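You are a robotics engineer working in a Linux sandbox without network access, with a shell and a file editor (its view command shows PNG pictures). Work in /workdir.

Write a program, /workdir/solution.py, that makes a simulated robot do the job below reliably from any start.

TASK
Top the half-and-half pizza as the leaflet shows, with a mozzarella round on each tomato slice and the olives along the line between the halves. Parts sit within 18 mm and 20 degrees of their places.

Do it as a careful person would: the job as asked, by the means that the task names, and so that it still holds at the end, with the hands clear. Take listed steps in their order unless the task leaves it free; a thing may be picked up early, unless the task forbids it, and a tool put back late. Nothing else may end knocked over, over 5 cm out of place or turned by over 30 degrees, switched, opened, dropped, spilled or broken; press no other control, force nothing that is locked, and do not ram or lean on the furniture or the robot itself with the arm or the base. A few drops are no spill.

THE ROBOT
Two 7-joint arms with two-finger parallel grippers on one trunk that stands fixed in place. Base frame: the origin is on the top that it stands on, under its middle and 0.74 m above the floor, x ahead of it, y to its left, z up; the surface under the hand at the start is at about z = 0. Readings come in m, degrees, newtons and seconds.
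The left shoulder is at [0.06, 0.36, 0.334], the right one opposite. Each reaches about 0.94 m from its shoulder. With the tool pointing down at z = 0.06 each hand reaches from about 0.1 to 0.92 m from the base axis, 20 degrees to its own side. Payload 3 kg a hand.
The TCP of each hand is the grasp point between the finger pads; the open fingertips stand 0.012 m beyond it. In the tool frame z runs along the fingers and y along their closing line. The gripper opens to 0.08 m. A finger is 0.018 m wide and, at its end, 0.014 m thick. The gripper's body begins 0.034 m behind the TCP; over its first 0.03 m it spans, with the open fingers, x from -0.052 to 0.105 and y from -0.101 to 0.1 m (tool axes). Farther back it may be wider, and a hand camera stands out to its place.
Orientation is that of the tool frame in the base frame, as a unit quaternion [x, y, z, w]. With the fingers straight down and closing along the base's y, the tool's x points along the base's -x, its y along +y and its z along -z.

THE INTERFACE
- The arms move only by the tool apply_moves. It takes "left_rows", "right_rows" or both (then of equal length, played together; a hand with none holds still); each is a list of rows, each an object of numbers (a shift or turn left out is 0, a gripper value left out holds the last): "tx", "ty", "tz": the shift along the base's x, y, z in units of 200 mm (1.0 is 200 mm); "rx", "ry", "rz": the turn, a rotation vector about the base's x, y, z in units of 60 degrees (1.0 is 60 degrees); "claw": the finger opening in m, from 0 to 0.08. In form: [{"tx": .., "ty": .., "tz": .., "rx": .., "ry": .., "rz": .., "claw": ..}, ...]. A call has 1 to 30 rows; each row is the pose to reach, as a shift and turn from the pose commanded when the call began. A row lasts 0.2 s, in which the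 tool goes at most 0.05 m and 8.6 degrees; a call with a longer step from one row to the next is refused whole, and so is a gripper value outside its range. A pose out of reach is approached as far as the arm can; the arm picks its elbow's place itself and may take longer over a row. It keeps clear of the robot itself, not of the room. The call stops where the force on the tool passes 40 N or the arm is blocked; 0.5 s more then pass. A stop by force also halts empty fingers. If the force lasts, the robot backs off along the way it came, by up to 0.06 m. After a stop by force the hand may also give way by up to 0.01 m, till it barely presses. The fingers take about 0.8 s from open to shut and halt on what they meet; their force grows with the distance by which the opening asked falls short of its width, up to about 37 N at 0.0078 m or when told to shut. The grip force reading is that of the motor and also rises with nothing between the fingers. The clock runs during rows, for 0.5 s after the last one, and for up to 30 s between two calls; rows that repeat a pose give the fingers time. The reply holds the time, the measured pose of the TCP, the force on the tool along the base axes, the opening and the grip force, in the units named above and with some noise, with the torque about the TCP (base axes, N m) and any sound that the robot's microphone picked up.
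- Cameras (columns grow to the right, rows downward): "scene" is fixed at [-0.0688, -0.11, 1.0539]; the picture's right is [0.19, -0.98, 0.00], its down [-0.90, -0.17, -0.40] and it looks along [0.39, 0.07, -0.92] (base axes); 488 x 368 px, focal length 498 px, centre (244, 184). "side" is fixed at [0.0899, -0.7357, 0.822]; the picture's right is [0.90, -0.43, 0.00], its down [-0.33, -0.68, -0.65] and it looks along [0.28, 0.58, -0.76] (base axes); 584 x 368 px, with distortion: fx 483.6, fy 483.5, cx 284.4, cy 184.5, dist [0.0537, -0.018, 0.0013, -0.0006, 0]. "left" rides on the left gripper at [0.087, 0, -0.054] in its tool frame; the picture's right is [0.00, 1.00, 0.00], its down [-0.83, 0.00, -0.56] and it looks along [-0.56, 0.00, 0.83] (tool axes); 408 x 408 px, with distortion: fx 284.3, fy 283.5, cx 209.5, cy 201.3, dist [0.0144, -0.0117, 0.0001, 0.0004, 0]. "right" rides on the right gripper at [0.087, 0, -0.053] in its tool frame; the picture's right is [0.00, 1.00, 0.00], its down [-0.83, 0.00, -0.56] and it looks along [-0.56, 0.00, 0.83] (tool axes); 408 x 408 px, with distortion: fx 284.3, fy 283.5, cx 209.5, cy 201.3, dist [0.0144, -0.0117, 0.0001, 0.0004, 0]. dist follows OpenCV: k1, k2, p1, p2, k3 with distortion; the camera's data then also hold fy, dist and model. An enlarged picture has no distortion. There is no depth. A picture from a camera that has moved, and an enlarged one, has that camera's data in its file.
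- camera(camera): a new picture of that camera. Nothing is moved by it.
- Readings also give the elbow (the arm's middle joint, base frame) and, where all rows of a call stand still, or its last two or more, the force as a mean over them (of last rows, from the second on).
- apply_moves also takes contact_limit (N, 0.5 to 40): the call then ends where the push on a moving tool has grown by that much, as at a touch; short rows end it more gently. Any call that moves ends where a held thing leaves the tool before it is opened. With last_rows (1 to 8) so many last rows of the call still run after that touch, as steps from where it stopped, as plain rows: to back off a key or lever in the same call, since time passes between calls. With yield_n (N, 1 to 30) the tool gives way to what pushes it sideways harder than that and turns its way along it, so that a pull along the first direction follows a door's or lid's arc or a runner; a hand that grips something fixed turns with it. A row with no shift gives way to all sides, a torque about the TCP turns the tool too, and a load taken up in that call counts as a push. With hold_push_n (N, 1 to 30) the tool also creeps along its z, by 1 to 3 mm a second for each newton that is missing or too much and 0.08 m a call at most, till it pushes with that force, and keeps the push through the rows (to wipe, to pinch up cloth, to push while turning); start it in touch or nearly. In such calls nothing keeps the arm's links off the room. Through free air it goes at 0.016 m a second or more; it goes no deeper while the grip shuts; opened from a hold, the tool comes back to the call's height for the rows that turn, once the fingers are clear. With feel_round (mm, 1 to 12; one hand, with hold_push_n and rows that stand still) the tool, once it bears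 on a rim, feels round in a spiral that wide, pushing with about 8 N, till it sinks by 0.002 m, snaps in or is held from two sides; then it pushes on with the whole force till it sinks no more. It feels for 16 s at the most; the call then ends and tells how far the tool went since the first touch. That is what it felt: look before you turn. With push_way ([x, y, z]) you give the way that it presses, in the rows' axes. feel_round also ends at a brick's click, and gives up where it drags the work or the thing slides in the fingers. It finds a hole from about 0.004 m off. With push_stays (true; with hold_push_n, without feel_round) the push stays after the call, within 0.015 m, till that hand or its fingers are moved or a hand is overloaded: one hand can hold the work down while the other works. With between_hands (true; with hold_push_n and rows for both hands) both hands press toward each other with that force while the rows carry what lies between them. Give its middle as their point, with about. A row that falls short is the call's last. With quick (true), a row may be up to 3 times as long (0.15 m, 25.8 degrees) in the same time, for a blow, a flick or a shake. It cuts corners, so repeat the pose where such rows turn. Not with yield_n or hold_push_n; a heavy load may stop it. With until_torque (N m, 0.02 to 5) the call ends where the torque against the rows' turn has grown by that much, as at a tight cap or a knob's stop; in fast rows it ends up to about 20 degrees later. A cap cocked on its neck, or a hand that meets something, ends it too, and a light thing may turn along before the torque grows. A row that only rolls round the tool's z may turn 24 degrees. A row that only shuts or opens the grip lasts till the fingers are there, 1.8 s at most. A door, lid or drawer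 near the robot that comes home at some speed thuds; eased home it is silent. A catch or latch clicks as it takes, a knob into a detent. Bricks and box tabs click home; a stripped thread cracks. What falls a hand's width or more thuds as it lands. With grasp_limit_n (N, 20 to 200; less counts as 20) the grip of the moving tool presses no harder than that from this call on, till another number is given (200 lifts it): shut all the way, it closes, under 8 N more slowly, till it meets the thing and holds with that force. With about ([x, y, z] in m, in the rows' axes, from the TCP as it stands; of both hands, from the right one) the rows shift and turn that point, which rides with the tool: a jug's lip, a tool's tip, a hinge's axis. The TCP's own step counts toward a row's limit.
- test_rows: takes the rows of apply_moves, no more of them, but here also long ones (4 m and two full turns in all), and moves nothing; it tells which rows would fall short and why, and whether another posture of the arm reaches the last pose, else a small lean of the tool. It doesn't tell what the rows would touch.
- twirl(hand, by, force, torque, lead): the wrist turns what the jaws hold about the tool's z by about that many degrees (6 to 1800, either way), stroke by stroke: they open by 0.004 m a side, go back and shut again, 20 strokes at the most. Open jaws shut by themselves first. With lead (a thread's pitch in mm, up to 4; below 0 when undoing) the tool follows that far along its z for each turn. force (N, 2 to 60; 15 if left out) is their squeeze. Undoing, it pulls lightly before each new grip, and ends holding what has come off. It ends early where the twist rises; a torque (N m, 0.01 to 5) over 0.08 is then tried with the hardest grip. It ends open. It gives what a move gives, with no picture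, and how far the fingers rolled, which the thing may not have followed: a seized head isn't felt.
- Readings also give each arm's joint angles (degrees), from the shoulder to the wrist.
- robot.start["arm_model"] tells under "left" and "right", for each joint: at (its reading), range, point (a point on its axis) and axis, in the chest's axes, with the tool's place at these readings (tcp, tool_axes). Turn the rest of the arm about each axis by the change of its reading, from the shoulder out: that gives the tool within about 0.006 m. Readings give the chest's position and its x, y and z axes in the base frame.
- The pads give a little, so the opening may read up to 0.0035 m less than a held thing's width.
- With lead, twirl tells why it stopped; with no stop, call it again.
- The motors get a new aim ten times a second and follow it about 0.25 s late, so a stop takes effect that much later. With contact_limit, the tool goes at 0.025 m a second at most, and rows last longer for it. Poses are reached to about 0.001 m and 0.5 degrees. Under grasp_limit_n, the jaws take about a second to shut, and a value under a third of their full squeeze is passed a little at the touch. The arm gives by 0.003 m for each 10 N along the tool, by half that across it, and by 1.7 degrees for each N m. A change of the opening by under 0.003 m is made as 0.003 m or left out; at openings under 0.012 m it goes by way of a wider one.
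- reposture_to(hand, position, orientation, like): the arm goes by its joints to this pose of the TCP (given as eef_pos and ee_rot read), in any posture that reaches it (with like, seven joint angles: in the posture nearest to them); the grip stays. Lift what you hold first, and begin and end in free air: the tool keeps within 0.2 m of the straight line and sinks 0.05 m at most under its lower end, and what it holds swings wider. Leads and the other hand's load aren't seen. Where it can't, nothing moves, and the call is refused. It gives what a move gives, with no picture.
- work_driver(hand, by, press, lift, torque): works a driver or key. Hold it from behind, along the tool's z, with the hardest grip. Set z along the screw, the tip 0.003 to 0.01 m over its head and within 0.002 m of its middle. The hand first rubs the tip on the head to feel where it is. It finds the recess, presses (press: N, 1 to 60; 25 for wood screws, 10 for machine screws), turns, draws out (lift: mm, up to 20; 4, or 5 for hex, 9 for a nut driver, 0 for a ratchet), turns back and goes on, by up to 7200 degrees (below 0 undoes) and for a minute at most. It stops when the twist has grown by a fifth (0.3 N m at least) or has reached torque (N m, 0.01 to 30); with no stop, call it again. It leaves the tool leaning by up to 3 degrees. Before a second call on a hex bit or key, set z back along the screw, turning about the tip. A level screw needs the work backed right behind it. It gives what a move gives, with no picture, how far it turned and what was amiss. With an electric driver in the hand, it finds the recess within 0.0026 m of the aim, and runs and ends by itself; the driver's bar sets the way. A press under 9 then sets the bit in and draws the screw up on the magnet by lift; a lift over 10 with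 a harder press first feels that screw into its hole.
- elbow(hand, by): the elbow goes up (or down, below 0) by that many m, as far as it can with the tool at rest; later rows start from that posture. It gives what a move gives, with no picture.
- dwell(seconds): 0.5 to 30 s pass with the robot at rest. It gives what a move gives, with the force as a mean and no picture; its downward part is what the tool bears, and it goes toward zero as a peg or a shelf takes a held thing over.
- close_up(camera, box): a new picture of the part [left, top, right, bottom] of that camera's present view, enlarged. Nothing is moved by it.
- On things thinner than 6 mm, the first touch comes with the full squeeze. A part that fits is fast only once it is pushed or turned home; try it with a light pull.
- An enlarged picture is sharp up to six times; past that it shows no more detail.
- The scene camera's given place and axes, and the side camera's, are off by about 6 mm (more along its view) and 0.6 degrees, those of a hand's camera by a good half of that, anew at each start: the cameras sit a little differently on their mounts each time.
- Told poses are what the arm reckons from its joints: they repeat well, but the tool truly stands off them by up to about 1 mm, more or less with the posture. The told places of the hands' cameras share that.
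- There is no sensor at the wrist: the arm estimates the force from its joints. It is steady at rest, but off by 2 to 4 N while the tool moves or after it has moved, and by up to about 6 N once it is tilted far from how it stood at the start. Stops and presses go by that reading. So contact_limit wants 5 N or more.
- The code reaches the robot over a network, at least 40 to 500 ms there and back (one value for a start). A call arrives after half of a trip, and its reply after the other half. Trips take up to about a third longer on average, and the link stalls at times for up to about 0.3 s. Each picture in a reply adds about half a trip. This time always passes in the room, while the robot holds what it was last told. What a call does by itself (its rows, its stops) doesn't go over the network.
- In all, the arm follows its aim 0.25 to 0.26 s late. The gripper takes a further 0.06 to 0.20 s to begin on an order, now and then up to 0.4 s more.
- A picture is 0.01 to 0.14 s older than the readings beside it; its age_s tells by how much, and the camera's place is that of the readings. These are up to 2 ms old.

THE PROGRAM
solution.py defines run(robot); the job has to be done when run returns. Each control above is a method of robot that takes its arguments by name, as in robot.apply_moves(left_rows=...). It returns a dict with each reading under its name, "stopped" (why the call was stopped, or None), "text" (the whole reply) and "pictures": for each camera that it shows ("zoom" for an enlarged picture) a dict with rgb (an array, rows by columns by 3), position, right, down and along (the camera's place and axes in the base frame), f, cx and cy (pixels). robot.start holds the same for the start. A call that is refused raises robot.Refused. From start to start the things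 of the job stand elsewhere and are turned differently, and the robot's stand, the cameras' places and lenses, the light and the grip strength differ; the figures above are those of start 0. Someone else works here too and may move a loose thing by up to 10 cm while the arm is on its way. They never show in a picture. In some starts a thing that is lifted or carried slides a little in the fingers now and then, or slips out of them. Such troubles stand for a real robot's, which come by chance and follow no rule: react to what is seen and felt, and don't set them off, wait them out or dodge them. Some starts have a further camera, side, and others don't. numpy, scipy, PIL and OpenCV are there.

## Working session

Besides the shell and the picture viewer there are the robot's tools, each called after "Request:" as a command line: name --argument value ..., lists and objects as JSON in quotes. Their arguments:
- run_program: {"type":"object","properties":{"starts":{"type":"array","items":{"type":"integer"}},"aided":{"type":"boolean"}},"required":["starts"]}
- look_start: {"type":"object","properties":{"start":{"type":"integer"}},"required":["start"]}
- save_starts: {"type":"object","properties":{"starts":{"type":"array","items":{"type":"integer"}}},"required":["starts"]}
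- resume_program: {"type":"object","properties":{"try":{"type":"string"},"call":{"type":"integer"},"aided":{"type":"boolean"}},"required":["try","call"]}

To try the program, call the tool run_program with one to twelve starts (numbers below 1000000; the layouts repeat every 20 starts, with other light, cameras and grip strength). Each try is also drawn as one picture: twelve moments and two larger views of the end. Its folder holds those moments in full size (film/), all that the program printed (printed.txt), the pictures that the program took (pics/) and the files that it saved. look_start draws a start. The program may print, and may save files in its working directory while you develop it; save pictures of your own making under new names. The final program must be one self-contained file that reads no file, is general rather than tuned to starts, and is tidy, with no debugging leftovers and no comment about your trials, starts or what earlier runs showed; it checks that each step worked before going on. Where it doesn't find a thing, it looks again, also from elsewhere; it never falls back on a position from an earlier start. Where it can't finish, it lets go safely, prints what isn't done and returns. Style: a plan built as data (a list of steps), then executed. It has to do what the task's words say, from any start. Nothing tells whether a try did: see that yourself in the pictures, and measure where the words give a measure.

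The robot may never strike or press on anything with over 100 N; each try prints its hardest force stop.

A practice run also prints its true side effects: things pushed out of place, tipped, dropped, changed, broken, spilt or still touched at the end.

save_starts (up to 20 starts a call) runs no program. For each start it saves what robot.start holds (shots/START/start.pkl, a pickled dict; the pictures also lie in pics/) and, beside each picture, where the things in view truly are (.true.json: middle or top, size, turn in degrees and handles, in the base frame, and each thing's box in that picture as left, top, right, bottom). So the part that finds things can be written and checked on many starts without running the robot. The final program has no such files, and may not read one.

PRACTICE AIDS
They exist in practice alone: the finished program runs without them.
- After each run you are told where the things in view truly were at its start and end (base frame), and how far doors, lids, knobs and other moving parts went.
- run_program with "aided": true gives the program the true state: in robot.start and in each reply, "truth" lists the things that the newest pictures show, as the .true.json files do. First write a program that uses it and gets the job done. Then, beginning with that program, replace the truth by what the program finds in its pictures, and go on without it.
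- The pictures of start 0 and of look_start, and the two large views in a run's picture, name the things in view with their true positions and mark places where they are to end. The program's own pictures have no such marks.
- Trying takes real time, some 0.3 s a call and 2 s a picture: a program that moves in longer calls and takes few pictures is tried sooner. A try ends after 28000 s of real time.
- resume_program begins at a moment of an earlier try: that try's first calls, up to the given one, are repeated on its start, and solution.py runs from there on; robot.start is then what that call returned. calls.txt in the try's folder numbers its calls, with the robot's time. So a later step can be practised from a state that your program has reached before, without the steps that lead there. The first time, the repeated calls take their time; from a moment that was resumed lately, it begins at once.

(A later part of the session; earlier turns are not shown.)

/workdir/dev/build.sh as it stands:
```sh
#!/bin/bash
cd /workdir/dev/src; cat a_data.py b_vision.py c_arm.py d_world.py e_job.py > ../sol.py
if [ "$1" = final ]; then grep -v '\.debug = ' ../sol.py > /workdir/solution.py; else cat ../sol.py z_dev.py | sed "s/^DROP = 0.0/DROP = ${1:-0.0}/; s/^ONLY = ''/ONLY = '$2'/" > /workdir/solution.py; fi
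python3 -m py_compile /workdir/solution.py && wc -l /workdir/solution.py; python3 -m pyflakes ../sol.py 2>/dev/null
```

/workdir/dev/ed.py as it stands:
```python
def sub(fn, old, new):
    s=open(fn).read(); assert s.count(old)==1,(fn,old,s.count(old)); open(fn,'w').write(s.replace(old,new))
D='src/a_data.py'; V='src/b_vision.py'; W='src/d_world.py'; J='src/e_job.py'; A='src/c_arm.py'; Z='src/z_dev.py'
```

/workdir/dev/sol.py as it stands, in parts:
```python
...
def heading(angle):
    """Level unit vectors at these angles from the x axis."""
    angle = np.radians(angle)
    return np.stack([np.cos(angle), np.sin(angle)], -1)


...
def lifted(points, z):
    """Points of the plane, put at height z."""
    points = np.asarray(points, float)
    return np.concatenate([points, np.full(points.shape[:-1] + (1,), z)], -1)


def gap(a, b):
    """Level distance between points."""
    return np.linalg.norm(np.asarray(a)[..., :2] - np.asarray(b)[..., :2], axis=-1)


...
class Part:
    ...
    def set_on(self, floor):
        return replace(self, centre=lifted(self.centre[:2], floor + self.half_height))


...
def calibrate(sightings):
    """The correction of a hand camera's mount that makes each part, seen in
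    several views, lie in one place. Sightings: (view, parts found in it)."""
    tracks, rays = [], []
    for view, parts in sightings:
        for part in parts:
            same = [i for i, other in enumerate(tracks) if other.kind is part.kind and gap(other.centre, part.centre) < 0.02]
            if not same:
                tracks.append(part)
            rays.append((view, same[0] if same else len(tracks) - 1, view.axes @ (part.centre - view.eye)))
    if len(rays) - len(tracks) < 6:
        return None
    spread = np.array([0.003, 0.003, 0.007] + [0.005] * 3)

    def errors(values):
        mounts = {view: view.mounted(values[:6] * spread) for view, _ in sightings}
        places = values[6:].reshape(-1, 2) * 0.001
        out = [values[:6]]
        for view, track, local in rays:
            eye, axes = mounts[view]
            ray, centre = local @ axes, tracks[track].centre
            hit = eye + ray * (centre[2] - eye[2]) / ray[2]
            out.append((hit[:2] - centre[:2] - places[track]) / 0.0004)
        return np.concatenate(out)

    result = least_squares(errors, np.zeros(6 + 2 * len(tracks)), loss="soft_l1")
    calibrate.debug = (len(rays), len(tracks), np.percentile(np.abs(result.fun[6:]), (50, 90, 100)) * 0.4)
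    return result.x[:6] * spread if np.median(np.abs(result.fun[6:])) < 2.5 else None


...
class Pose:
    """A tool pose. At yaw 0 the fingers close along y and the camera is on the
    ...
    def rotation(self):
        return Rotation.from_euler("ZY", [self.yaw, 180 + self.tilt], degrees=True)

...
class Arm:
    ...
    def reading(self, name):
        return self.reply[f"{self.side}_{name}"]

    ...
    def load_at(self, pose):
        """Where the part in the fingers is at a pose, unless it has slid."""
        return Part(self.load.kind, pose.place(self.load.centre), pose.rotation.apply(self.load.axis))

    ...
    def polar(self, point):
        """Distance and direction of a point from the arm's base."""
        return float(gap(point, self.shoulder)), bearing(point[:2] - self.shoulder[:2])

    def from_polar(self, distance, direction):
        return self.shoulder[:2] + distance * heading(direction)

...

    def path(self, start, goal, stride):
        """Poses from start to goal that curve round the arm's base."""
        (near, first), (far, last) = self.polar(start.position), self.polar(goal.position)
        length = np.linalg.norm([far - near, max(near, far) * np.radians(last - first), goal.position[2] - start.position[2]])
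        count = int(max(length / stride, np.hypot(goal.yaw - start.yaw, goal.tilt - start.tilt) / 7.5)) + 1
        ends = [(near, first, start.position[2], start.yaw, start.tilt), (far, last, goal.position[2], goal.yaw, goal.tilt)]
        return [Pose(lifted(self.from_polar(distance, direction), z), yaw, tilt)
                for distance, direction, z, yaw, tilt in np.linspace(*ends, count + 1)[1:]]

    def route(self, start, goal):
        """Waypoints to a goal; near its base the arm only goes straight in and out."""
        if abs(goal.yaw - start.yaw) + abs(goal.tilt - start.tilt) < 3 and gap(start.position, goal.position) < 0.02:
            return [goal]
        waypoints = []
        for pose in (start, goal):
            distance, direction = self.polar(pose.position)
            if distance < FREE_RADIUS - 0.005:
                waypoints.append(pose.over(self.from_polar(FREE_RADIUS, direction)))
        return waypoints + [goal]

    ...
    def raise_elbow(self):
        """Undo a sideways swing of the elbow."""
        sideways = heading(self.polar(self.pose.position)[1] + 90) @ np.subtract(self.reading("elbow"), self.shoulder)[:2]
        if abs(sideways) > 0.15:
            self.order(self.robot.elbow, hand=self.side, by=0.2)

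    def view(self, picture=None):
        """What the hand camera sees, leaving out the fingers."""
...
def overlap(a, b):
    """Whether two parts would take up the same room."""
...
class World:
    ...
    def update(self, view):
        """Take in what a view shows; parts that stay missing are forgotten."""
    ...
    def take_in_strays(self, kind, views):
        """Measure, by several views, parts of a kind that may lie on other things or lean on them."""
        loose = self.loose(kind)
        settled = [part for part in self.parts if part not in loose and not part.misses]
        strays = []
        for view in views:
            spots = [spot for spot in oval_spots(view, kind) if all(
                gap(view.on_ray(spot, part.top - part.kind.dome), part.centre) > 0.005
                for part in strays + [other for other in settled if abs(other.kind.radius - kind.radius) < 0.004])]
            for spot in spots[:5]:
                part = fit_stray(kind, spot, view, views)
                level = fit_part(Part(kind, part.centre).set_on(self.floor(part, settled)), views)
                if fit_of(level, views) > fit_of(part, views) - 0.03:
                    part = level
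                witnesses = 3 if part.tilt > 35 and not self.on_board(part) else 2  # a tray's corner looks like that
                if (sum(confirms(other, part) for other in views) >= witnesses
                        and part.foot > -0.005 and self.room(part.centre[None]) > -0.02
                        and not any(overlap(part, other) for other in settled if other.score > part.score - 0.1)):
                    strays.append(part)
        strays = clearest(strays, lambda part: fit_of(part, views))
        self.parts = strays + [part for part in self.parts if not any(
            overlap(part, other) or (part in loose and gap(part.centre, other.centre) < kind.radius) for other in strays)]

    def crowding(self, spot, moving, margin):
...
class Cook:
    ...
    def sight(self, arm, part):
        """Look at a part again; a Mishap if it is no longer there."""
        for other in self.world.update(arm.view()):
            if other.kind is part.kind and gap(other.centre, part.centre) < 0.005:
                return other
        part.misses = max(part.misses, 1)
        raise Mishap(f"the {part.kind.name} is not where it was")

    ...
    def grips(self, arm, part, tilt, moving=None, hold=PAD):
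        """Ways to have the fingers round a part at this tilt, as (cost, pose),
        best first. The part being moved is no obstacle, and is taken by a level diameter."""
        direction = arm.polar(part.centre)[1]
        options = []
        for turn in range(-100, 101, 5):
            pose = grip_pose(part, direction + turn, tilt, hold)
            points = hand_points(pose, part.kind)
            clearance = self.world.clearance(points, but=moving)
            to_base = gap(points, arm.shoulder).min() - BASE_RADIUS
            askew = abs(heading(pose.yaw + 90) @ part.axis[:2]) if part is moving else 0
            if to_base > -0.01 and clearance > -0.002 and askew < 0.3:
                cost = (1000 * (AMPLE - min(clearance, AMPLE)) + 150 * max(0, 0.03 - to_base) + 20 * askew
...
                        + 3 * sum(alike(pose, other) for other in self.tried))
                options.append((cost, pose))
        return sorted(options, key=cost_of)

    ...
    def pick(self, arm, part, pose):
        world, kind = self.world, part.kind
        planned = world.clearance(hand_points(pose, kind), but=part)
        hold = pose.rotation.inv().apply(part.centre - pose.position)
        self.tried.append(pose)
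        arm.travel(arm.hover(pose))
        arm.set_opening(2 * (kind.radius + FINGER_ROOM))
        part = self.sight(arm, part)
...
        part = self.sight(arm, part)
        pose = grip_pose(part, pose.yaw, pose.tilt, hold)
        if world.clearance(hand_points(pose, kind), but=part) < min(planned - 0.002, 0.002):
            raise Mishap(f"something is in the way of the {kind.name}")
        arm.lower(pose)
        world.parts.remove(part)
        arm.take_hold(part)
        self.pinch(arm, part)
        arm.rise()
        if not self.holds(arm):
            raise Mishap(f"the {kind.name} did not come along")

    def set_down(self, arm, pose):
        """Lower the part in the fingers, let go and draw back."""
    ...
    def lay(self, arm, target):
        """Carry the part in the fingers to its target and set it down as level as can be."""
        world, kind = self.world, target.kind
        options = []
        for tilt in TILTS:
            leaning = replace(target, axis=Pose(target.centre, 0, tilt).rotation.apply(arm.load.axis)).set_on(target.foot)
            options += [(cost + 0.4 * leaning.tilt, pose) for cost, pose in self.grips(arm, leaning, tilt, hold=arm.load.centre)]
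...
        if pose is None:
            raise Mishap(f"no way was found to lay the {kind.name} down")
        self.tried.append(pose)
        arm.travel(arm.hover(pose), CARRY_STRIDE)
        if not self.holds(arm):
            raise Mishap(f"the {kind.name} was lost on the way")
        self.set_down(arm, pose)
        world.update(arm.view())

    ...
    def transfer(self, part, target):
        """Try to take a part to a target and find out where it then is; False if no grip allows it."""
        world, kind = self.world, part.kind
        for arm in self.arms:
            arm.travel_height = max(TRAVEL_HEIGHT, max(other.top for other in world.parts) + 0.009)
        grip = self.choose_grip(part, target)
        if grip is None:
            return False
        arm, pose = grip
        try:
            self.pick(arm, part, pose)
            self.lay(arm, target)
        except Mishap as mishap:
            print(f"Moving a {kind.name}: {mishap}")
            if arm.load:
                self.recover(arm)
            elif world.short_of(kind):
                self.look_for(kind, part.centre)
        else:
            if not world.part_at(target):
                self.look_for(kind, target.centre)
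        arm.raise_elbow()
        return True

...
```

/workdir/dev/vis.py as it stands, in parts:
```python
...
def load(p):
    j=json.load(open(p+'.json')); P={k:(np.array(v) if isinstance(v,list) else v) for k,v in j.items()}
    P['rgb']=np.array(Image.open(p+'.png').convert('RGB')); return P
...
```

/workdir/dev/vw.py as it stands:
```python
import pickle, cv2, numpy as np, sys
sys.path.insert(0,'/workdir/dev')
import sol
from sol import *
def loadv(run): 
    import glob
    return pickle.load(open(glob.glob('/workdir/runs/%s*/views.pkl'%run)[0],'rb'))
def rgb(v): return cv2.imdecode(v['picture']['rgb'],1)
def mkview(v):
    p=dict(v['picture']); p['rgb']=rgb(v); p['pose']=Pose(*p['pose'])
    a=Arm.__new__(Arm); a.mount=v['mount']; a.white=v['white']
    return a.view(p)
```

Request:
run_program --starts '[2,13,17]' --aided true

```text
start 2: the program ran to its end; ended at 7 s after 4 calls; force stops 0; side effects: none; picture: runs/029_start2/film.png
truly, at the start (base frame, m): calabresa slice middle [0.302, 0.384, 0.009], turned -169.0 degrees; calabresa slice middle [0.366, 0.386, 0.009], turned -109.0 degrees; calabresa slice middle [0.426, 0.387, 0.009], turned -93.0 degrees; calabresa slice middle [0.491, 0.39, 0.009], turned -122.0 degrees; mushroom cap middle [0.328, 0.286, 0.012], turned -158.0 degrees; mushroom cap middle [0.4, 0.286, 0.012], turned 14.0 degrees; mushroom cap middle [0.467, 0.288, 0.012], turned 32.0 degrees; tomato slice middle [0.274, -0.365, 0.009], turned 130.0 degrees; tomato slice middle [0.336, -0.367, 0.009], turned -164.0 degrees; tomato slice middle [0.395, -0.371, 0.009], turned -87.0 degrees; tomato slice middle [0.458, -0.378, 0.009], turned -113.0 degrees; mozzarella round middle [0.278, -0.303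, 0.01], turned -72.0 degrees; mozzarella round middle [0.341, -0.309, 0.01], turned -154.0 degrees; mozzarella round middle [0.402, -0.314, 0.01], turned 69.0 degrees; mozzarella round middle [0.464, -0.318, 0.01], turned -3.0 degrees; black olive middle [0.313, -0.252, 0.014], turned -135.0 degrees
truly, at the end (base frame, m): calabresa slice middle [0.302, 0.384, 0.009], turned -169.0 degrees; calabresa slice middle [0.366, 0.386, 0.009], turned -109.0 degrees; calabresa slice middle [0.426, 0.387, 0.009], turned -93.0 degrees; calabresa slice middle [0.491, 0.39, 0.009], turned -122.0 degrees; mushroom cap middle [0.328, 0.286, 0.012], turned -158.0 degrees; mushroom cap middle [0.4, 0.286, 0.012], turned 14.0 degrees; mushroom cap middle [0.467, 0.288, 0.012], turned 32.0 degrees; tomato slice middle [0.274, -0.365, 0.009], turned 130.0 degrees; tomato slice middle [0.336, -0.367, 0.009], turned -164.0 degrees; tomato slice middle [0.395, -0.371, 0.009], turned -87.0 degrees; tomato slice middle [0.458, -0.378, 0.009], turned -113.0 degrees; mozzarella round middle [0.278, -0.303, 0.01], turned -72.0 degrees; mozzarella round middle [0.341, -0.309, 0.01], turned -154.0 degrees; mozzarella round middle [0.402, -0.314, 0.01], turned 69.0 degrees; mozzarella round middle [0.464, -0.318, 0.01], turned -3.0 degrees; black olive middle [0.313, -0.252, 0.014], turned -135.0 degrees

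start 13: the program ran to its end; ended at 5 s after 4 calls; force stops 1, the hardest at 40 N; side effects: none; picture: runs/029_start13/film.png
truly, at the start (base frame, m): calabresa slice middle [0.185, 0.275, 0.009], turned -175.0 degrees; calabresa slice middle [0.25, 0.271, 0.009], turned -114.0 degrees; calabresa slice middle [0.309, 0.266, 0.009], turned -99.0 degrees; calabresa slice middle [0.374, 0.264, 0.009], turned -128.0 degrees; mushroom cap middle [0.202, 0.176, 0.012], turned -164.0 degrees; mushroom cap middle [0.274, 0.169, 0.012], turned 9.0 degrees; mushroom cap middle [0.341, 0.164, 0.012], turned 27.0 degrees; tomato slice middle [0.221, -0.437, 0.009], turned 119.0 degrees; tomato slice middle [0.281, -0.45, 0.009], turned -175.0 degrees; tomato slice middle [0.338, -0.465, 0.009], turned -98.0 degrees; tomato slice middle [0.399, -0.484, 0.009], turned -124.0 degrees; mozzarella round middle [0.236, -0.377, 0.01], turned -83.0 degrees; mozzarella round middle [0.297, -0.394, 0.01], turned -165.0 degrees; mozzarella round middle [0.356, -0.411, 0.01], turned 57.0 degrees; mozzarella round middle [0.416, -0.427, 0.01], turned -14.0 degrees; black olive middle [0.28, -0.333, 0.014], turned -147.0 degrees
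truly, at the end (base frame, m): calabresa slice middle [0.185, 0.275, 0.009], turned -175.0 degrees; calabresa slice middle [0.25, 0.271, 0.009], turned -114.0 degrees; calabresa slice middle [0.309, 0.266, 0.009], turned -99.0 degrees; calabresa slice middle [0.374, 0.264, 0.009], turned -128.0 degrees; mushroom cap middle [0.202, 0.176, 0.012], turned -164.0 degrees; mushroom cap middle [0.274, 0.169, 0.012], turned 9.0 degrees; mushroom cap middle [0.341, 0.164, 0.012], turned 27.0 degrees; tomato slice middle [0.221, -0.437, 0.009], turned 119.0 degrees; tomato slice middle [0.281, -0.45, 0.009], turned -175.0 degrees; tomato slice middle [0.338, -0.465, 0.009], turned -98.0 degrees; tomato slice middle [0.399, -0.484, 0.009], turned -124.0 degrees; mozzarella round middle [0.236, -0.377, 0.01], turned -83.0 degrees; mozzarella round middle [0.297, -0.394, 0.01], turned -165.0 degrees; mozzarella round middle [0.356, -0.411, 0.01], turned 57.0 degrees; mozzarella round middle [0.416, -0.427, 0.01], turned -14.0 degrees; black olive middle [0.28, -0.333, 0.014], turned -147.0 degrees

start 17: the program ran to its end; ended at 6 s after 4 calls; force stops 1, the hardest at 40 N; side effects: none; picture: runs/029_start17/film.png
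truly, at the start (base frame, m): calabresa slice middle [0.242, 0.243, 0.009], turned -143.0 degrees; calabresa slice middle [0.299, 0.273, 0.009], turned -83.0 degrees; calabresa slice middle [0.353, 0.3, 0.009], turned -67.0 degrees; calabresa slice middle [0.409, 0.332, 0.009], turned -96.0 degrees; mushroom cap middle [0.309, 0.167, 0.012], turned -132.0 degrees; mushroom cap middle [0.374, 0.199, 0.012], turned 41.0 degrees; mushroom cap middle [0.433, 0.23, 0.012], turned 58.0 degrees; tomato slice middle [0.201, -0.446, 0.009], turned 126.0 degrees; tomato slice middle [0.262, -0.453, 0.009], turned -168.0 degrees; tomato slice middle [0.321, -0.461, 0.009], turned -92.0 degrees; tomato slice middle [0.383, -0.473, 0.009], turned -118.0 degrees; mozzarella round middle [0.21, -0.385, 0.01], turned -77.0 degrees; mozzarella round middle [0.272, -0.395, 0.01], turned -158.0 degrees; mozzarella round middle [0.332, -0.405, 0.01], turned 64.0 degrees; mozzarella round middle [0.394, -0.414, 0.01], turned -7.0 degrees; black olive middle [0.249, -0.336, 0.014], turned -140.0 degrees
truly, at the end (base frame, m): calabresa slice middle [0.242, 0.243, 0.009], turned -143.0 degrees; calabresa slice middle [0.299, 0.273, 0.009], turned -83.0 degrees; calabresa slice middle [0.353, 0.3, 0.009], turned -67.0 degrees; calabresa slice middle [0.409, 0.332, 0.009], turned -96.0 degrees; mushroom cap middle [0.309, 0.167, 0.012], turned -132.0 degrees; mushroom cap middle [0.374, 0.199, 0.012], turned 41.0 degrees; mushroom cap middle [0.433, 0.23, 0.012], turned 58.0 degrees; tomato slice middle [0.201, -0.446, 0.009], turned 126.0 degrees; tomato slice middle [0.262, -0.453, 0.009], turned -168.0 degrees; tomato slice middle [0.321, -0.461, 0.009], turned -92.0 degrees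; tomato slice middle [0.383, -0.473, 0.009], turned -118.0 degrees; mozzarella round middle [0.21, -0.385, 0.01], turned -77.0 degrees; mozzarella round middle [0.272, -0.395, 0.01], turned -158.0 degrees; mozzarella round middle [0.332, -0.405, 0.01], turned 64.0 degrees; mozzarella round middle [0.394, -0.414, 0.01], turned -7.0 degrees; black olive middle [0.249, -0.336, 0.014], turned -140.0 degrees
```

```bash
cd /workdir/dev; ./build.sh; python3 -c "
import cv2,glob,numpy as np
ims=[cv2.imread(f) for f in sorted(glob.glob('/workdir/runs/029*/leaf.png'))]; print([i.shape for i in ims])
ims=[cv2.resize(i,(int(i.shape[1]*520/i.shape[0]),520)) for i in ims]
cv2.imwrite('m.png',np.hstack(ims))"
```

```text
1476 /workdir/solution.py
[(368, 488, 3), (368, 488, 3), (368, 488, 3)]
```

View /workdir/dev/m.png

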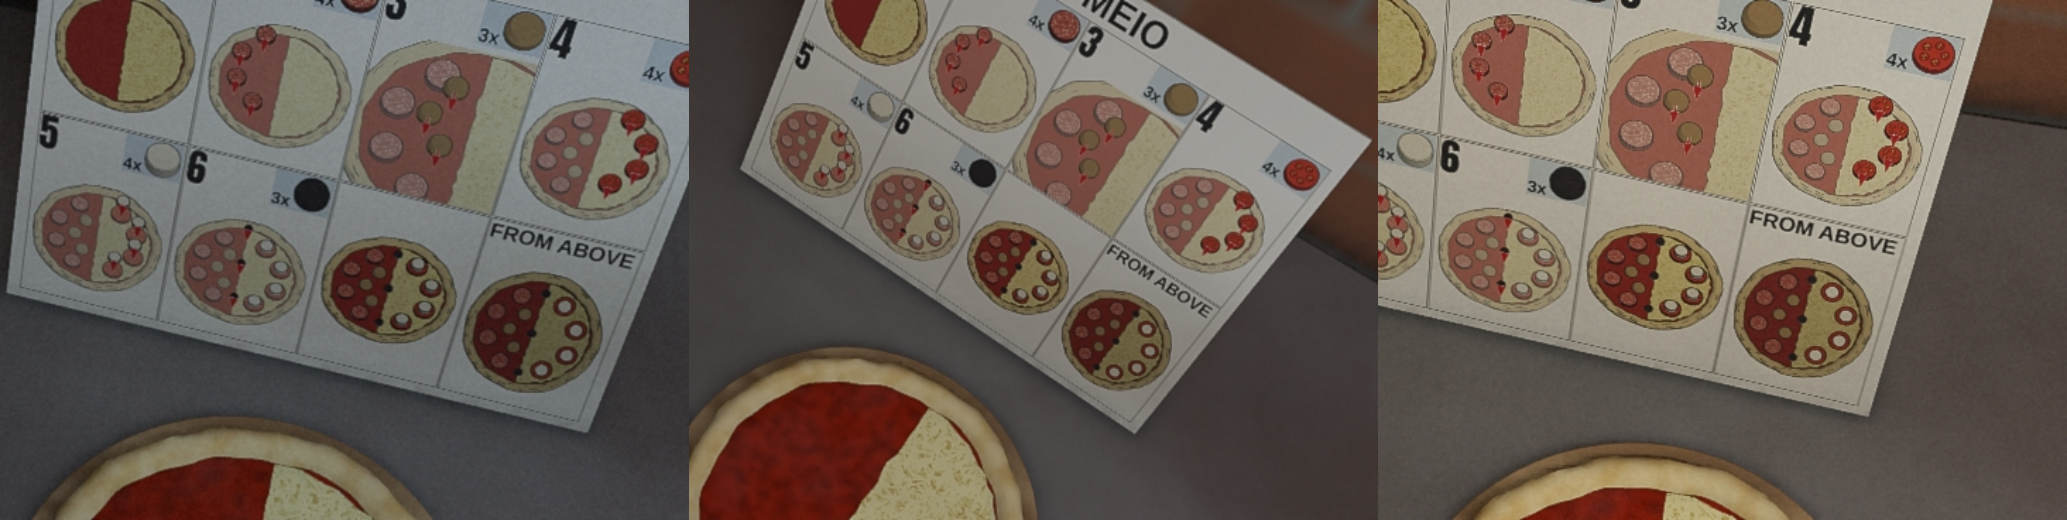

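```bash
cd /workdir/runs; cat 029_start13/calls.txt 029_start17/calls.txt; cat > /workdir/dev/t4.py <<'EOF'
from vw import *
import glob
for r in sorted(glob.glob('/workdir/runs/02[1456]_*')):
    V=loadv(r.split('/')[-1]); a=[(v['picture']['pose'][0][1]-v['pizza'][0][1]) for v in V]
    print(r[-7:],'%.2f %.2f'%(min(a),max(a)),end=' | ')
EOF
cd /workdir/dev; python3 t4.py
```

```text
1 3.5 s apply_moves
2 5.1 s apply_moves
3 5.2 s camera
4 5.3 s close_up
1 4.2 s apply_moves
2 5.8 s apply_moves
3 6.0 s camera
4 6.2 s close_up
start12 -0.38 0.38 | start14 -0.40 0.40 | start16 -0.36 0.40 | start19 -0.35 0.38 | start20 -0.35 0.38 | start28 -0.38 0.41 | start29 -0.42 0.38 | start30 -0.39 0.37 | start37 -0.38 0.42 | start41 -0.38 0.37 | start49 -0.42 0.38 | start43 -0.39 0.36 | start48 -0.38 0.41 | start48 -0.38 0.41 | start55 -0.35 0.40 | 
```

View /workdir/runs/029_start13/film.png

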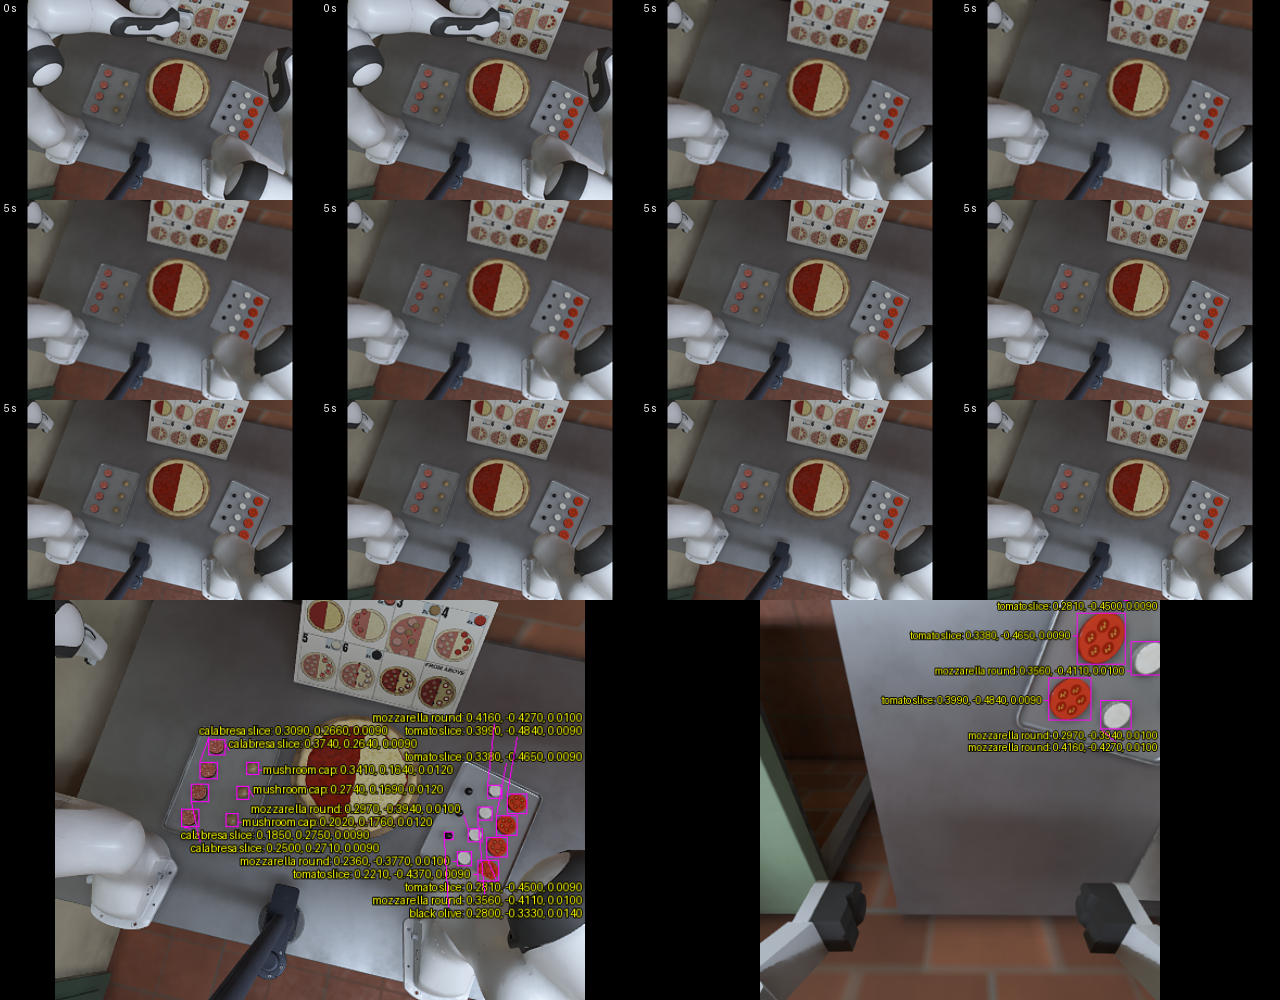

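```bash
cd /workdir/dev; python3 - <<'EOF'
from ed import *
sub(V,'''            same = [i for i, other in enumerate(tracks) if other.kind is part.kind and gap(other.centre, part.centre) < 0.02]
''','''            same = [i for i, other in enumerate(tracks)
                    if other.kind is part.kind and gap(other.centre, part.centre) < 0.02]
''')
s=open(A).read()
i=s.index('    def path(self, start, goal, stride):'); j=s.index('    def route(')
s=s[:i]+'''    def path(self, start, goal, stride):
        """Poses from start to goal that curve round the arm's base."""
        first, last = (np.array([*self.polar(pose.position), pose.position[2], pose.yaw, pose.tilt])
                       for pose in (start, goal))
        outward, swing, climb_by, *turn = last - first
        length = np.linalg.norm([outward, max(first[0], last[0]) * np.radians(swing), climb_by])
        count = int(max(length / stride, np.hypot(*turn) / 7.5)) + 1
        return [Pose(lifted(self.from_polar(distance, direction), z), yaw, tilt)
                for distance, direction, z, yaw, tilt in np.linspace(first, last, count + 1)[1:]]

'''+s[j:]
open(A,'w').write(s)
sub(A,'''        sideways = heading(self.polar(self.pose.position)[1] + 90) @ np.subtract(self.reading("elbow"), self.shoulder)[:2]
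        if abs(sideways) > 0.15:''','''        sideways = heading(self.polar(self.pose.position)[1] + 90)
        if abs(sideways @ (self.reading("elbow") - self.shoulder)[:2]) > 0.15:''')
sub(W,'''        self.parts = strays + [part for part in self.parts if not any(
            overlap(part, other) or (part in loose and gap(part.centre, other.centre) < kind.radius) for other in strays)]''',
'''        self.parts = strays + [part for part in self.parts if not any(
            overlap(part, stray) or (part in loose and gap(part.centre, stray.centre) < kind.radius)
            for stray in strays)]''')
sub(J,'''            leaning = replace(target, axis=Pose(target.centre, 0, tilt).rotation.apply(arm.load.axis)).set_on(target.foot)
            options += [(cost + 0.4 * leaning.tilt, pose) for cost, pose in self.grips(arm, leaning, tilt, hold=arm.load.centre)]''',
'''            leaning = replace(target, axis=arm.load_at(Pose(target.centre, 0, tilt)).axis).set_on(target.foot)
            options += [(cost + 0.4 * leaning.tilt, pose)
                        for cost, pose in self.grips(arm, leaning, tilt, hold=arm.load.centre)]''')
sub(J,'''        world, kind = self.world, target.kind
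        options = []''','''        options = []''')
sub(J,'''f"no way was found to lay the {kind.name} down"''','''"no way was found to lay it down"''')
sub(J,'''f"the {kind.name} was lost on the way"''','''"it was lost on the way"''')
sub(J,'''        self.set_down(arm, pose)
        world.update(arm.view())''','''        self.set_down(arm, pose)
        self.world.update(arm.view())''')
sub(J,'''f"something is in the way of the {kind.name}"''','''"something is in the way"''')
sub(J,'''f"the {kind.name} did not come along"''','''"it did not come along"''')
sub(J,'''f"the {part.kind.name} is not where it was"''','''"it is not where it was"''')
sub(J,'''f"Moving a {kind.name}: {mishap}"''','''f"Moving the {kind.name}: {mishap}"''')
EOF
./build.sh; sed -n '/^# -* the work/,$p' sol.py
```

```text
1479 /workdir/solution.py
# ------------------------------------------------------------- the work

TILTS = (0, 15, 25, 30, 35, 40)
AMPLE = 0.006        # more clearance than this is no better
FINGER_ROOM = 0.004  # between each open finger and the part
TIP_GAP = 0.0015     # between the fingertips and what the part lies on
FAINT = 0.1          # grip forces in N: less than this is noise,
PRESSING = 0.25      # this tells of a part between the pads,
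FIRM = 0.4           # and this carries it safely
CARRY_STRIDE = 0.015
ATTEMPTS, ROUNDS = 8, 4


def grip_pose(part, yaw, tilt, hold=PAD):
    """The pose that has a part's middle at this point of the tool, as far as the tips allow."""
    pose = Pose(part.centre, yaw, tilt)
    pose = replace(pose, position=part.centre - pose.rotation.apply(hold))
    return pose.with_tips(max(pose.position[2] - pose.tip_depth, part.foot + TIP_GAP))


def cost_of(option):
    return option[0]


def alike(a, b):
    return gap(a.position, b.position) < 0.015 and abs(a.yaw - b.yaw) + abs(a.tilt - b.tilt) < 18


def hand_points(pose, kind):
    finger = finger_points(2 * (kind.radius + FINGER_ROOM))
    return pose.place(np.vstack([finger, finger * MIRROR, HAND_POINTS]))


class Cook:
    def __init__(self, robot):
        self.robot = robot
        self.left, self.right = self.arms = Arm(robot, "left"), Arm(robot, "right")
        self.world = None
        self.tried = []  # the grips used for the present step; another try prefers others

    # Getting about.

    def arms_for(self, point):
        """Both arms, first the one on whose side of the pizza a point lies."""
        return self.arms if point[1] > self.world.pizza.centre[1] else self.arms[::-1]

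    def viewpoint(self, arm, point, height, turn=0, tilt=25):
        """A pose in easy reach from which the hand camera looks at a point."""
        distance, direction = arm.polar(point)
        return Pose(lifted(arm.from_polar(np.clip(distance, 0.3, 0.72), direction), height), direction + turn, tilt)

    def resting_pose(self, arm):
        beside = self.world.pizza.centre + [-0.03, np.copysign(TRAY_OFFSET + 0.02, arm.shoulder[1])]
        return self.viewpoint(arm, beside, 0.22)

    def rest(self, arms):
        """Bring hands up beside the pizza, first the one that makes room."""
        def outward(arm):
            return np.sign(arm.shoulder[1]) * (self.resting_pose(arm).position - arm.pose.position)[1]

        for arm in sorted(arms, key=outward, reverse=True):
            goal = self.resting_pose(arm)
            if arm.pose.position[2] > goal.position[2] + 0.01:
                arm.travel(arm.pose.over(goal.position))
            if np.linalg.norm(arm.pose.position - goal.position) > 0.01:
                arm.travel(goal)

    def clear_way(self, arm):
        self.rest([other for other in self.arms if other is not arm])

    def can_go(self, arm, goal, *further):
        """Whether the arm can travel to a pose, and on through further ones."""
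        poses = arm.trace(arm.route(arm.pose, goal) + list(further))
        return all(self.world.room(hand_points(pose, TOMATO)) > 0 for pose in poses) and arm.can_follow(poses)

    def visit(self, arm, pose):
        """Look from a pose if the arm can get there; gives the view or None."""
        self.clear_way(arm)
        if not self.can_go(arm, pose):
            return None
        arm.travel(pose)
        return arm.view()

    # Looking round.

    def find_pizza(self):
        cameras = [name for name in ("scene", "side", "left", "right") if name in self.robot.start["pictures"]]
        for turn in range(3):
            if turn:
                for arm in self.arms:
                    arm.move(Pose(lifted(arm.from_polar(0.35, 0), 0.3), -30 * turn * np.sign(arm.shoulder[1]), 0))
            for name in cameras:
                pizza = spot_pizza(View(self.robot.camera(camera=name)["pictures"][name]))
                if pizza is not None:
                    return pizza
        raise Mishap("the pizza is nowhere to be seen")

    def survey_tray(self, arm):
        """Find the tray on an arm's side, and calibrate its camera on the parts there."""
        world, home = self.world, self.resting_pose(arm)
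        arm.white = arm.view().white
        for shift in ((0, 0), (-0.1, 0), (0.1, 0), (0, 0.12), (0, -0.12)):
            view = self.visit(arm, self.viewpoint(arm, home.position[:2] + shift, home.position[2]))
            parts = world.parts_in(view) if view else []
            if len(parts) >= 4:
                break
        else:
            raise Mishap(f"no toppings are to be seen on the {arm.side}")
        middle = np.mean([part.centre for part in parts], 0)
        sightings = [(view, parts)]
        for turns in (((0.2, 0, 25), (0.12, 70, 15), (0.08, 0, 15), (0.12, -70, 15)),
                      ((0.16, -45, 25), (0.1, 35, 25), (0.16, 90, 15))):
            for height, turn, tilt in turns:
                view = self.visit(arm, self.viewpoint(arm, middle, height, turn, tilt))
                if view:
                    sightings.append((view, world.parts_in(view)))
            mount = calibrate(sightings)
            if mount is not None:
                break
        else:
            raise Mishap(f"the {arm.side} camera could not be calibrated")
        arm.mount = mount
        views = [arm.view(view.picture) for view, _ in sightings]
        refined = calibrate([(view, world.parts_in(view)) for view in views])
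        arm.mount = mount if refined is None else refined
        views = [arm.view(view.picture) for view in views]
        tray = find_tray(views[1:] + views[:1], middle)
        if tray is not None:
            world.trays.append(tray)
        for view in views:
            world.update(view)

    def survey_pizza(self, arm):
        """Measure the pizza from above, and see what lies on it."""
        world = self.world
        for shift, turn in ((0.02, 0), (-0.03, 35), (-0.03, -35)):
            view = self.visit(arm, self.viewpoint(arm, world.pizza.centre + [shift, 0], 0.2, turn))
            if view is None:
                continue
            for guess in (world.pizza, spot_pizza(view)):
                if guess is not None:
                    pizza, contrast = fit_pizza(view, fit_pizza(view, guess, 0.012)[0], 0.004)
                    if contrast > 0.35:
                        world.pizza = pizza
                        world.update(view)
                        return
        raise Mishap("the pizza could not be measured")

    def look_for(self, kind, point):
        """Look at a spot from several sides for a part that may have fallen
        there; whether all of its kind are then accounted for."""
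        world, arm = self.world, self.arms_for(point)[0]
        views = []
        for height, turn, tilt in ((0.13, 0, 25), (0.12, 60, 10), (0.12, -60, 10), (0.2, 0, 25)):
            view = self.visit(arm, self.viewpoint(arm, point, height, turn, tilt))
            if view:
                views.append(view)
                world.update(view)
                if not world.short_of(kind) and all(map(world.lies_free, world.loose(kind))):
                    return True
        world.take_in_strays(kind, views)
        return not world.short_of(kind)

    def search(self, kind):
        """Look all over the top until all parts of a kind are accounted for."""
        world = self.world
        for aside in (0.33, 0.07, 0.2, 0.46):
            for arm in self.arms:
                for ahead in (-0.1, 0.06):
                    point = world.pizza.centre + [ahead, np.copysign(aside, arm.shoulder[1])]
                    if self.look_for(kind, point):
                        return

    def sight(self, arm, part):
        """Look at a part again; a Mishap if it is no longer there."""
        for other in self.world.update(arm.view()):
            if other.kind is part.kind and gap(other.centre, part.centre) < 0.005:
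                return other
        part.misses = max(part.misses, 1)
        raise Mishap("it is not where it was")

    # Choosing how to hold.

    def grips(self, arm, part, tilt, moving=None, hold=PAD):
        """Ways to have the fingers round a part at this tilt, as (cost, pose),
        best first. The part being moved is no obstacle, and is taken by a level diameter."""
        direction = arm.polar(part.centre)[1]
        options = []
        for turn in range(-100, 101, 5):
            pose = grip_pose(part, direction + turn, tilt, hold)
            points = hand_points(pose, part.kind)
            clearance = self.world.clearance(points, but=moving)
            to_base = gap(points, arm.shoulder).min() - BASE_RADIUS
            askew = abs(heading(pose.yaw + 90) @ part.axis[:2]) if part is moving else 0
            if to_base > -0.01 and clearance > -0.002 and askew < 0.3:
                cost = (1000 * (AMPLE - min(clearance, AMPLE)) + 150 * max(0, 0.03 - to_base) + 20 * askew
                        + 0.01 * abs(turn) + 0.06 * tilt + 150 * arm.fold(arm.hover(pose))
                        + 3 * sum(alike(pose, other) for other in self.tried))
                options.append((cost, pose))
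        return sorted(options, key=cost_of)

    def takes(self, arm, part, tilt):
        """Grips to pick a part up with: between the pads or, as a last resort, with the very tips."""
        kind = part.kind
        tips = UP * (FINGER_TIP + kind.height / 2 - kind.dome - (0.002 if kind.dome else 0.004))
        shallow = [(cost + 6.5, pose) for cost, pose in self.grips(arm, part, tilt, part, tips)]
        return sorted(self.grips(arm, part, tilt, part) + shallow, key=cost_of)

    def reachable(self, arm, options):
        """The best of these grips that the arm can take up, or None."""
        for _, pose in options[:12]:
            above = arm.hover(pose)
            if self.can_go(arm, above, pose, above):
                return pose
        return None

    def choose_grip(self, part, target):
        """An arm and its grip on a part, at a tilt with which it can also be laid on its target; or None."""
        for arm in self.arms_for(part.centre):
            self.clear_way(arm)
            choices = [(self.takes(arm, part, tilt), self.grips(arm, target, tilt, part)) for tilt in TILTS]
            for takes, lays in sorted(filter(all, choices), key=lambda choice: choice[0][0][0] + choice[1][0][0]):
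                pose = self.reachable(arm, takes)
                if pose and self.reachable(arm, lays):
                    return arm, pose
        return None

    # Picking and placing.

    def pinch(self, arm, part):
        """Close just onto a part, and further, a millimetre at a time, till the fingers
        feel it. One that has been moved may lie askew, and is then wider."""
        kind, leeway = part.kind, 0 if self.world.at_home(part) else 2
        opening = 2 * kind.radius - kind.squeeze + 0.001 * leeway
        for _ in range(2 + leeway):
            arm.close_gently(opening)
            if arm.grip_force() > FIRM:
                return
            opening = arm.reading("gripper_width") - 0.001
            arm.set_opening(2 * (kind.radius + FINGER_ROOM))
        arm.close_gently(opening)

    def holds(self, arm):
        """Whether the hand feels or sees a part between its fingers."""
        force = arm.grip_force()
        return force > PRESSING or (force > FAINT and shows_held(arm.view(), arm.load_at(arm.pose), arm.pose))

    def pick(self, arm, part, pose):
        world, kind = self.world, part.kind
        planned = world.clearance(hand_points(pose, kind), but=part)
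        hold = pose.rotation.inv().apply(part.centre - pose.position)
        self.tried.append(pose)
        arm.travel(arm.hover(pose))
        arm.set_opening(2 * (kind.radius + FINGER_ROOM))
        part = self.sight(arm, part)
        arm.lower(grip_pose(part, pose.yaw, pose.tilt, hold).with_tips(part.top + 0.008))
        part = self.sight(arm, part)
        pose = grip_pose(part, pose.yaw, pose.tilt, hold)
        if world.clearance(hand_points(pose, kind), but=part) < min(planned - 0.002, 0.002):
            raise Mishap("something is in the way")
        arm.lower(pose)
        world.parts.remove(part)
        arm.take_hold(part)
        self.pinch(arm, part)
        arm.rise()
        if not self.holds(arm):
            raise Mishap("it did not come along")

    def set_down(self, arm, pose):
        """Lower the part in the fingers, let go and draw back."""
        try:
            arm.lower(replace(pose, position=pose.position + 0.0005 * UP))
        except Mishap:
            if arm.pose.position[2] > pose.position[2] + 0.008:
                raise
        arm.set_opening(2 * arm.load.kind.radius + 0.005)
        arm.load = None
        arm.move(pose.with_tips(arm.travel_height + 0.02), 0.012)

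    def lay(self, arm, target):
        """Carry the part in the fingers to its target and set it down as level as can be."""
        options = []
        for tilt in TILTS:
            leaning = replace(target, axis=arm.load_at(Pose(target.centre, 0, tilt)).axis).set_on(target.foot)
            options += [(cost + 0.4 * leaning.tilt, pose)
                        for cost, pose in self.grips(arm, leaning, tilt, hold=arm.load.centre)]
        pose = self.reachable(arm, sorted(options, key=cost_of))
        if pose is None:
            raise Mishap("no way was found to lay it down")
        self.tried.append(pose)
        arm.travel(arm.hover(pose), CARRY_STRIDE)
        if not self.holds(arm):
            raise Mishap("it was lost on the way")
        self.set_down(arm, pose)
        self.world.update(arm.view())

    def recover(self, arm):
        """Put back what the hand still holds; if it has lost it, look back along its way."""
        kind, way = arm.load.kind, [arm.pose] + arm.path(arm.pose, arm.taken, 0.15)
        try:
            if self.holds(arm):
                way.insert(0, way.pop())
                arm.travel(arm.hover(arm.taken), CARRY_STRIDE)
                self.set_down(arm, arm.taken)
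        except Mishap as mishap:
            print(f"Putting the {kind.name} back: {mishap}")
        arm.set_opening(2 * (kind.radius + FINGER_ROOM))
        arm.load = None
        for pose in way:
            if self.look_for(kind, pose.position):
                return

    def transfer(self, part, target):
        """Try to take a part to a target and find out where it then is; False if no grip allows it."""
        world, kind = self.world, part.kind
        for arm in self.arms:
            arm.travel_height = max(TRAVEL_HEIGHT, max(other.top for other in world.parts) + 0.009)
        grip = self.choose_grip(part, target)
        if grip is None:
            return False
        arm, pose = grip
        try:
            self.pick(arm, part, pose)
            self.lay(arm, target)
        except Mishap as mishap:
            print(f"Moving the {kind.name}: {mishap}")
            if arm.load:
                self.recover(arm)
            elif world.short_of(kind):
                self.look_for(kind, part.centre)
        else:
            if not world.part_at(target):
                self.look_for(kind, target.centre)
        arm.raise_elbow()
        return True

    # The steps.

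    def attempt(self, step):
        """Take one part, strays first, to a step's place; or else put aside one that is in its way."""
        world = self.world
        part = max(world.loose(step.kind), key=lambda part: (
            not world.lies_free(part), self.arms_for(part.centre)[0].polar(part.centre)[0]))
        target = world.target_of(step)
        in_the_way = world.crowding(target, part, 0)
        if not in_the_way and self.transfer(part, target):
            return
        for other in in_the_way or world.crowding(part, part, 0.01) or world.crowding(target, part, 0.01):
            if self.transfer(other, world.vacancy(other)):
                return
        part.misses += 1
        raise Mishap(f"no way was found to move the {part.kind.name}")

    def carry_out(self, step):
        world, self.tried, searched = self.world, [], False
        for _ in range(ATTEMPTS):
            try:
                if world.part_of(step) or not world.target_of(step):
                    return
                if world.loose(step.kind):
                    self.attempt(step)
                elif not searched:
                    searched = True
                    self.search(step.kind)
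            except Mishap as mishap:
                print(f"{step}: {mishap}")

    def inspect(self):
        """Look the pizza over; a part counts as placed only if it shows now."""
        world = self.world
        world.parts = [part for part in world.parts if not world.on_board(part)]
        self.survey_pizza(self.right)
        for step in PLAN:
            if not world.part_of(step):
                self.look_for(step.kind, world.place_of(step))

    def work(self):
        world = self.world = World(self.find_pizza())
        self.rest(self.arms)
        for arm in self.arms:
            self.survey_tray(arm)
        world.homes = [part.centre for part in world.parts if not world.on_board(part)]
        self.survey_pizza(self.left)
        for _ in range(ROUNDS):
            for step in PLAN:
                self.carry_out(step)
            self.inspect()
            if not world.pending():
                return

    def withdraw(self):
        """Put back anything that is still held, and take the hands away."""
        for arm in self.arms:
            if arm.load:
                self.recover(arm)
        if self.world:
            self.rest(self.arms)


def run(robot):
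    cook = Cook(robot)
    for stage in (cook.work, cook.withdraw):
        try:
            stage()
        except Mishap as mishap:
            print(f"Stopped: {mishap}")
    for step in cook.world.pending() if cook.world else PLAN:
        print(f"Not done: {step}")
```

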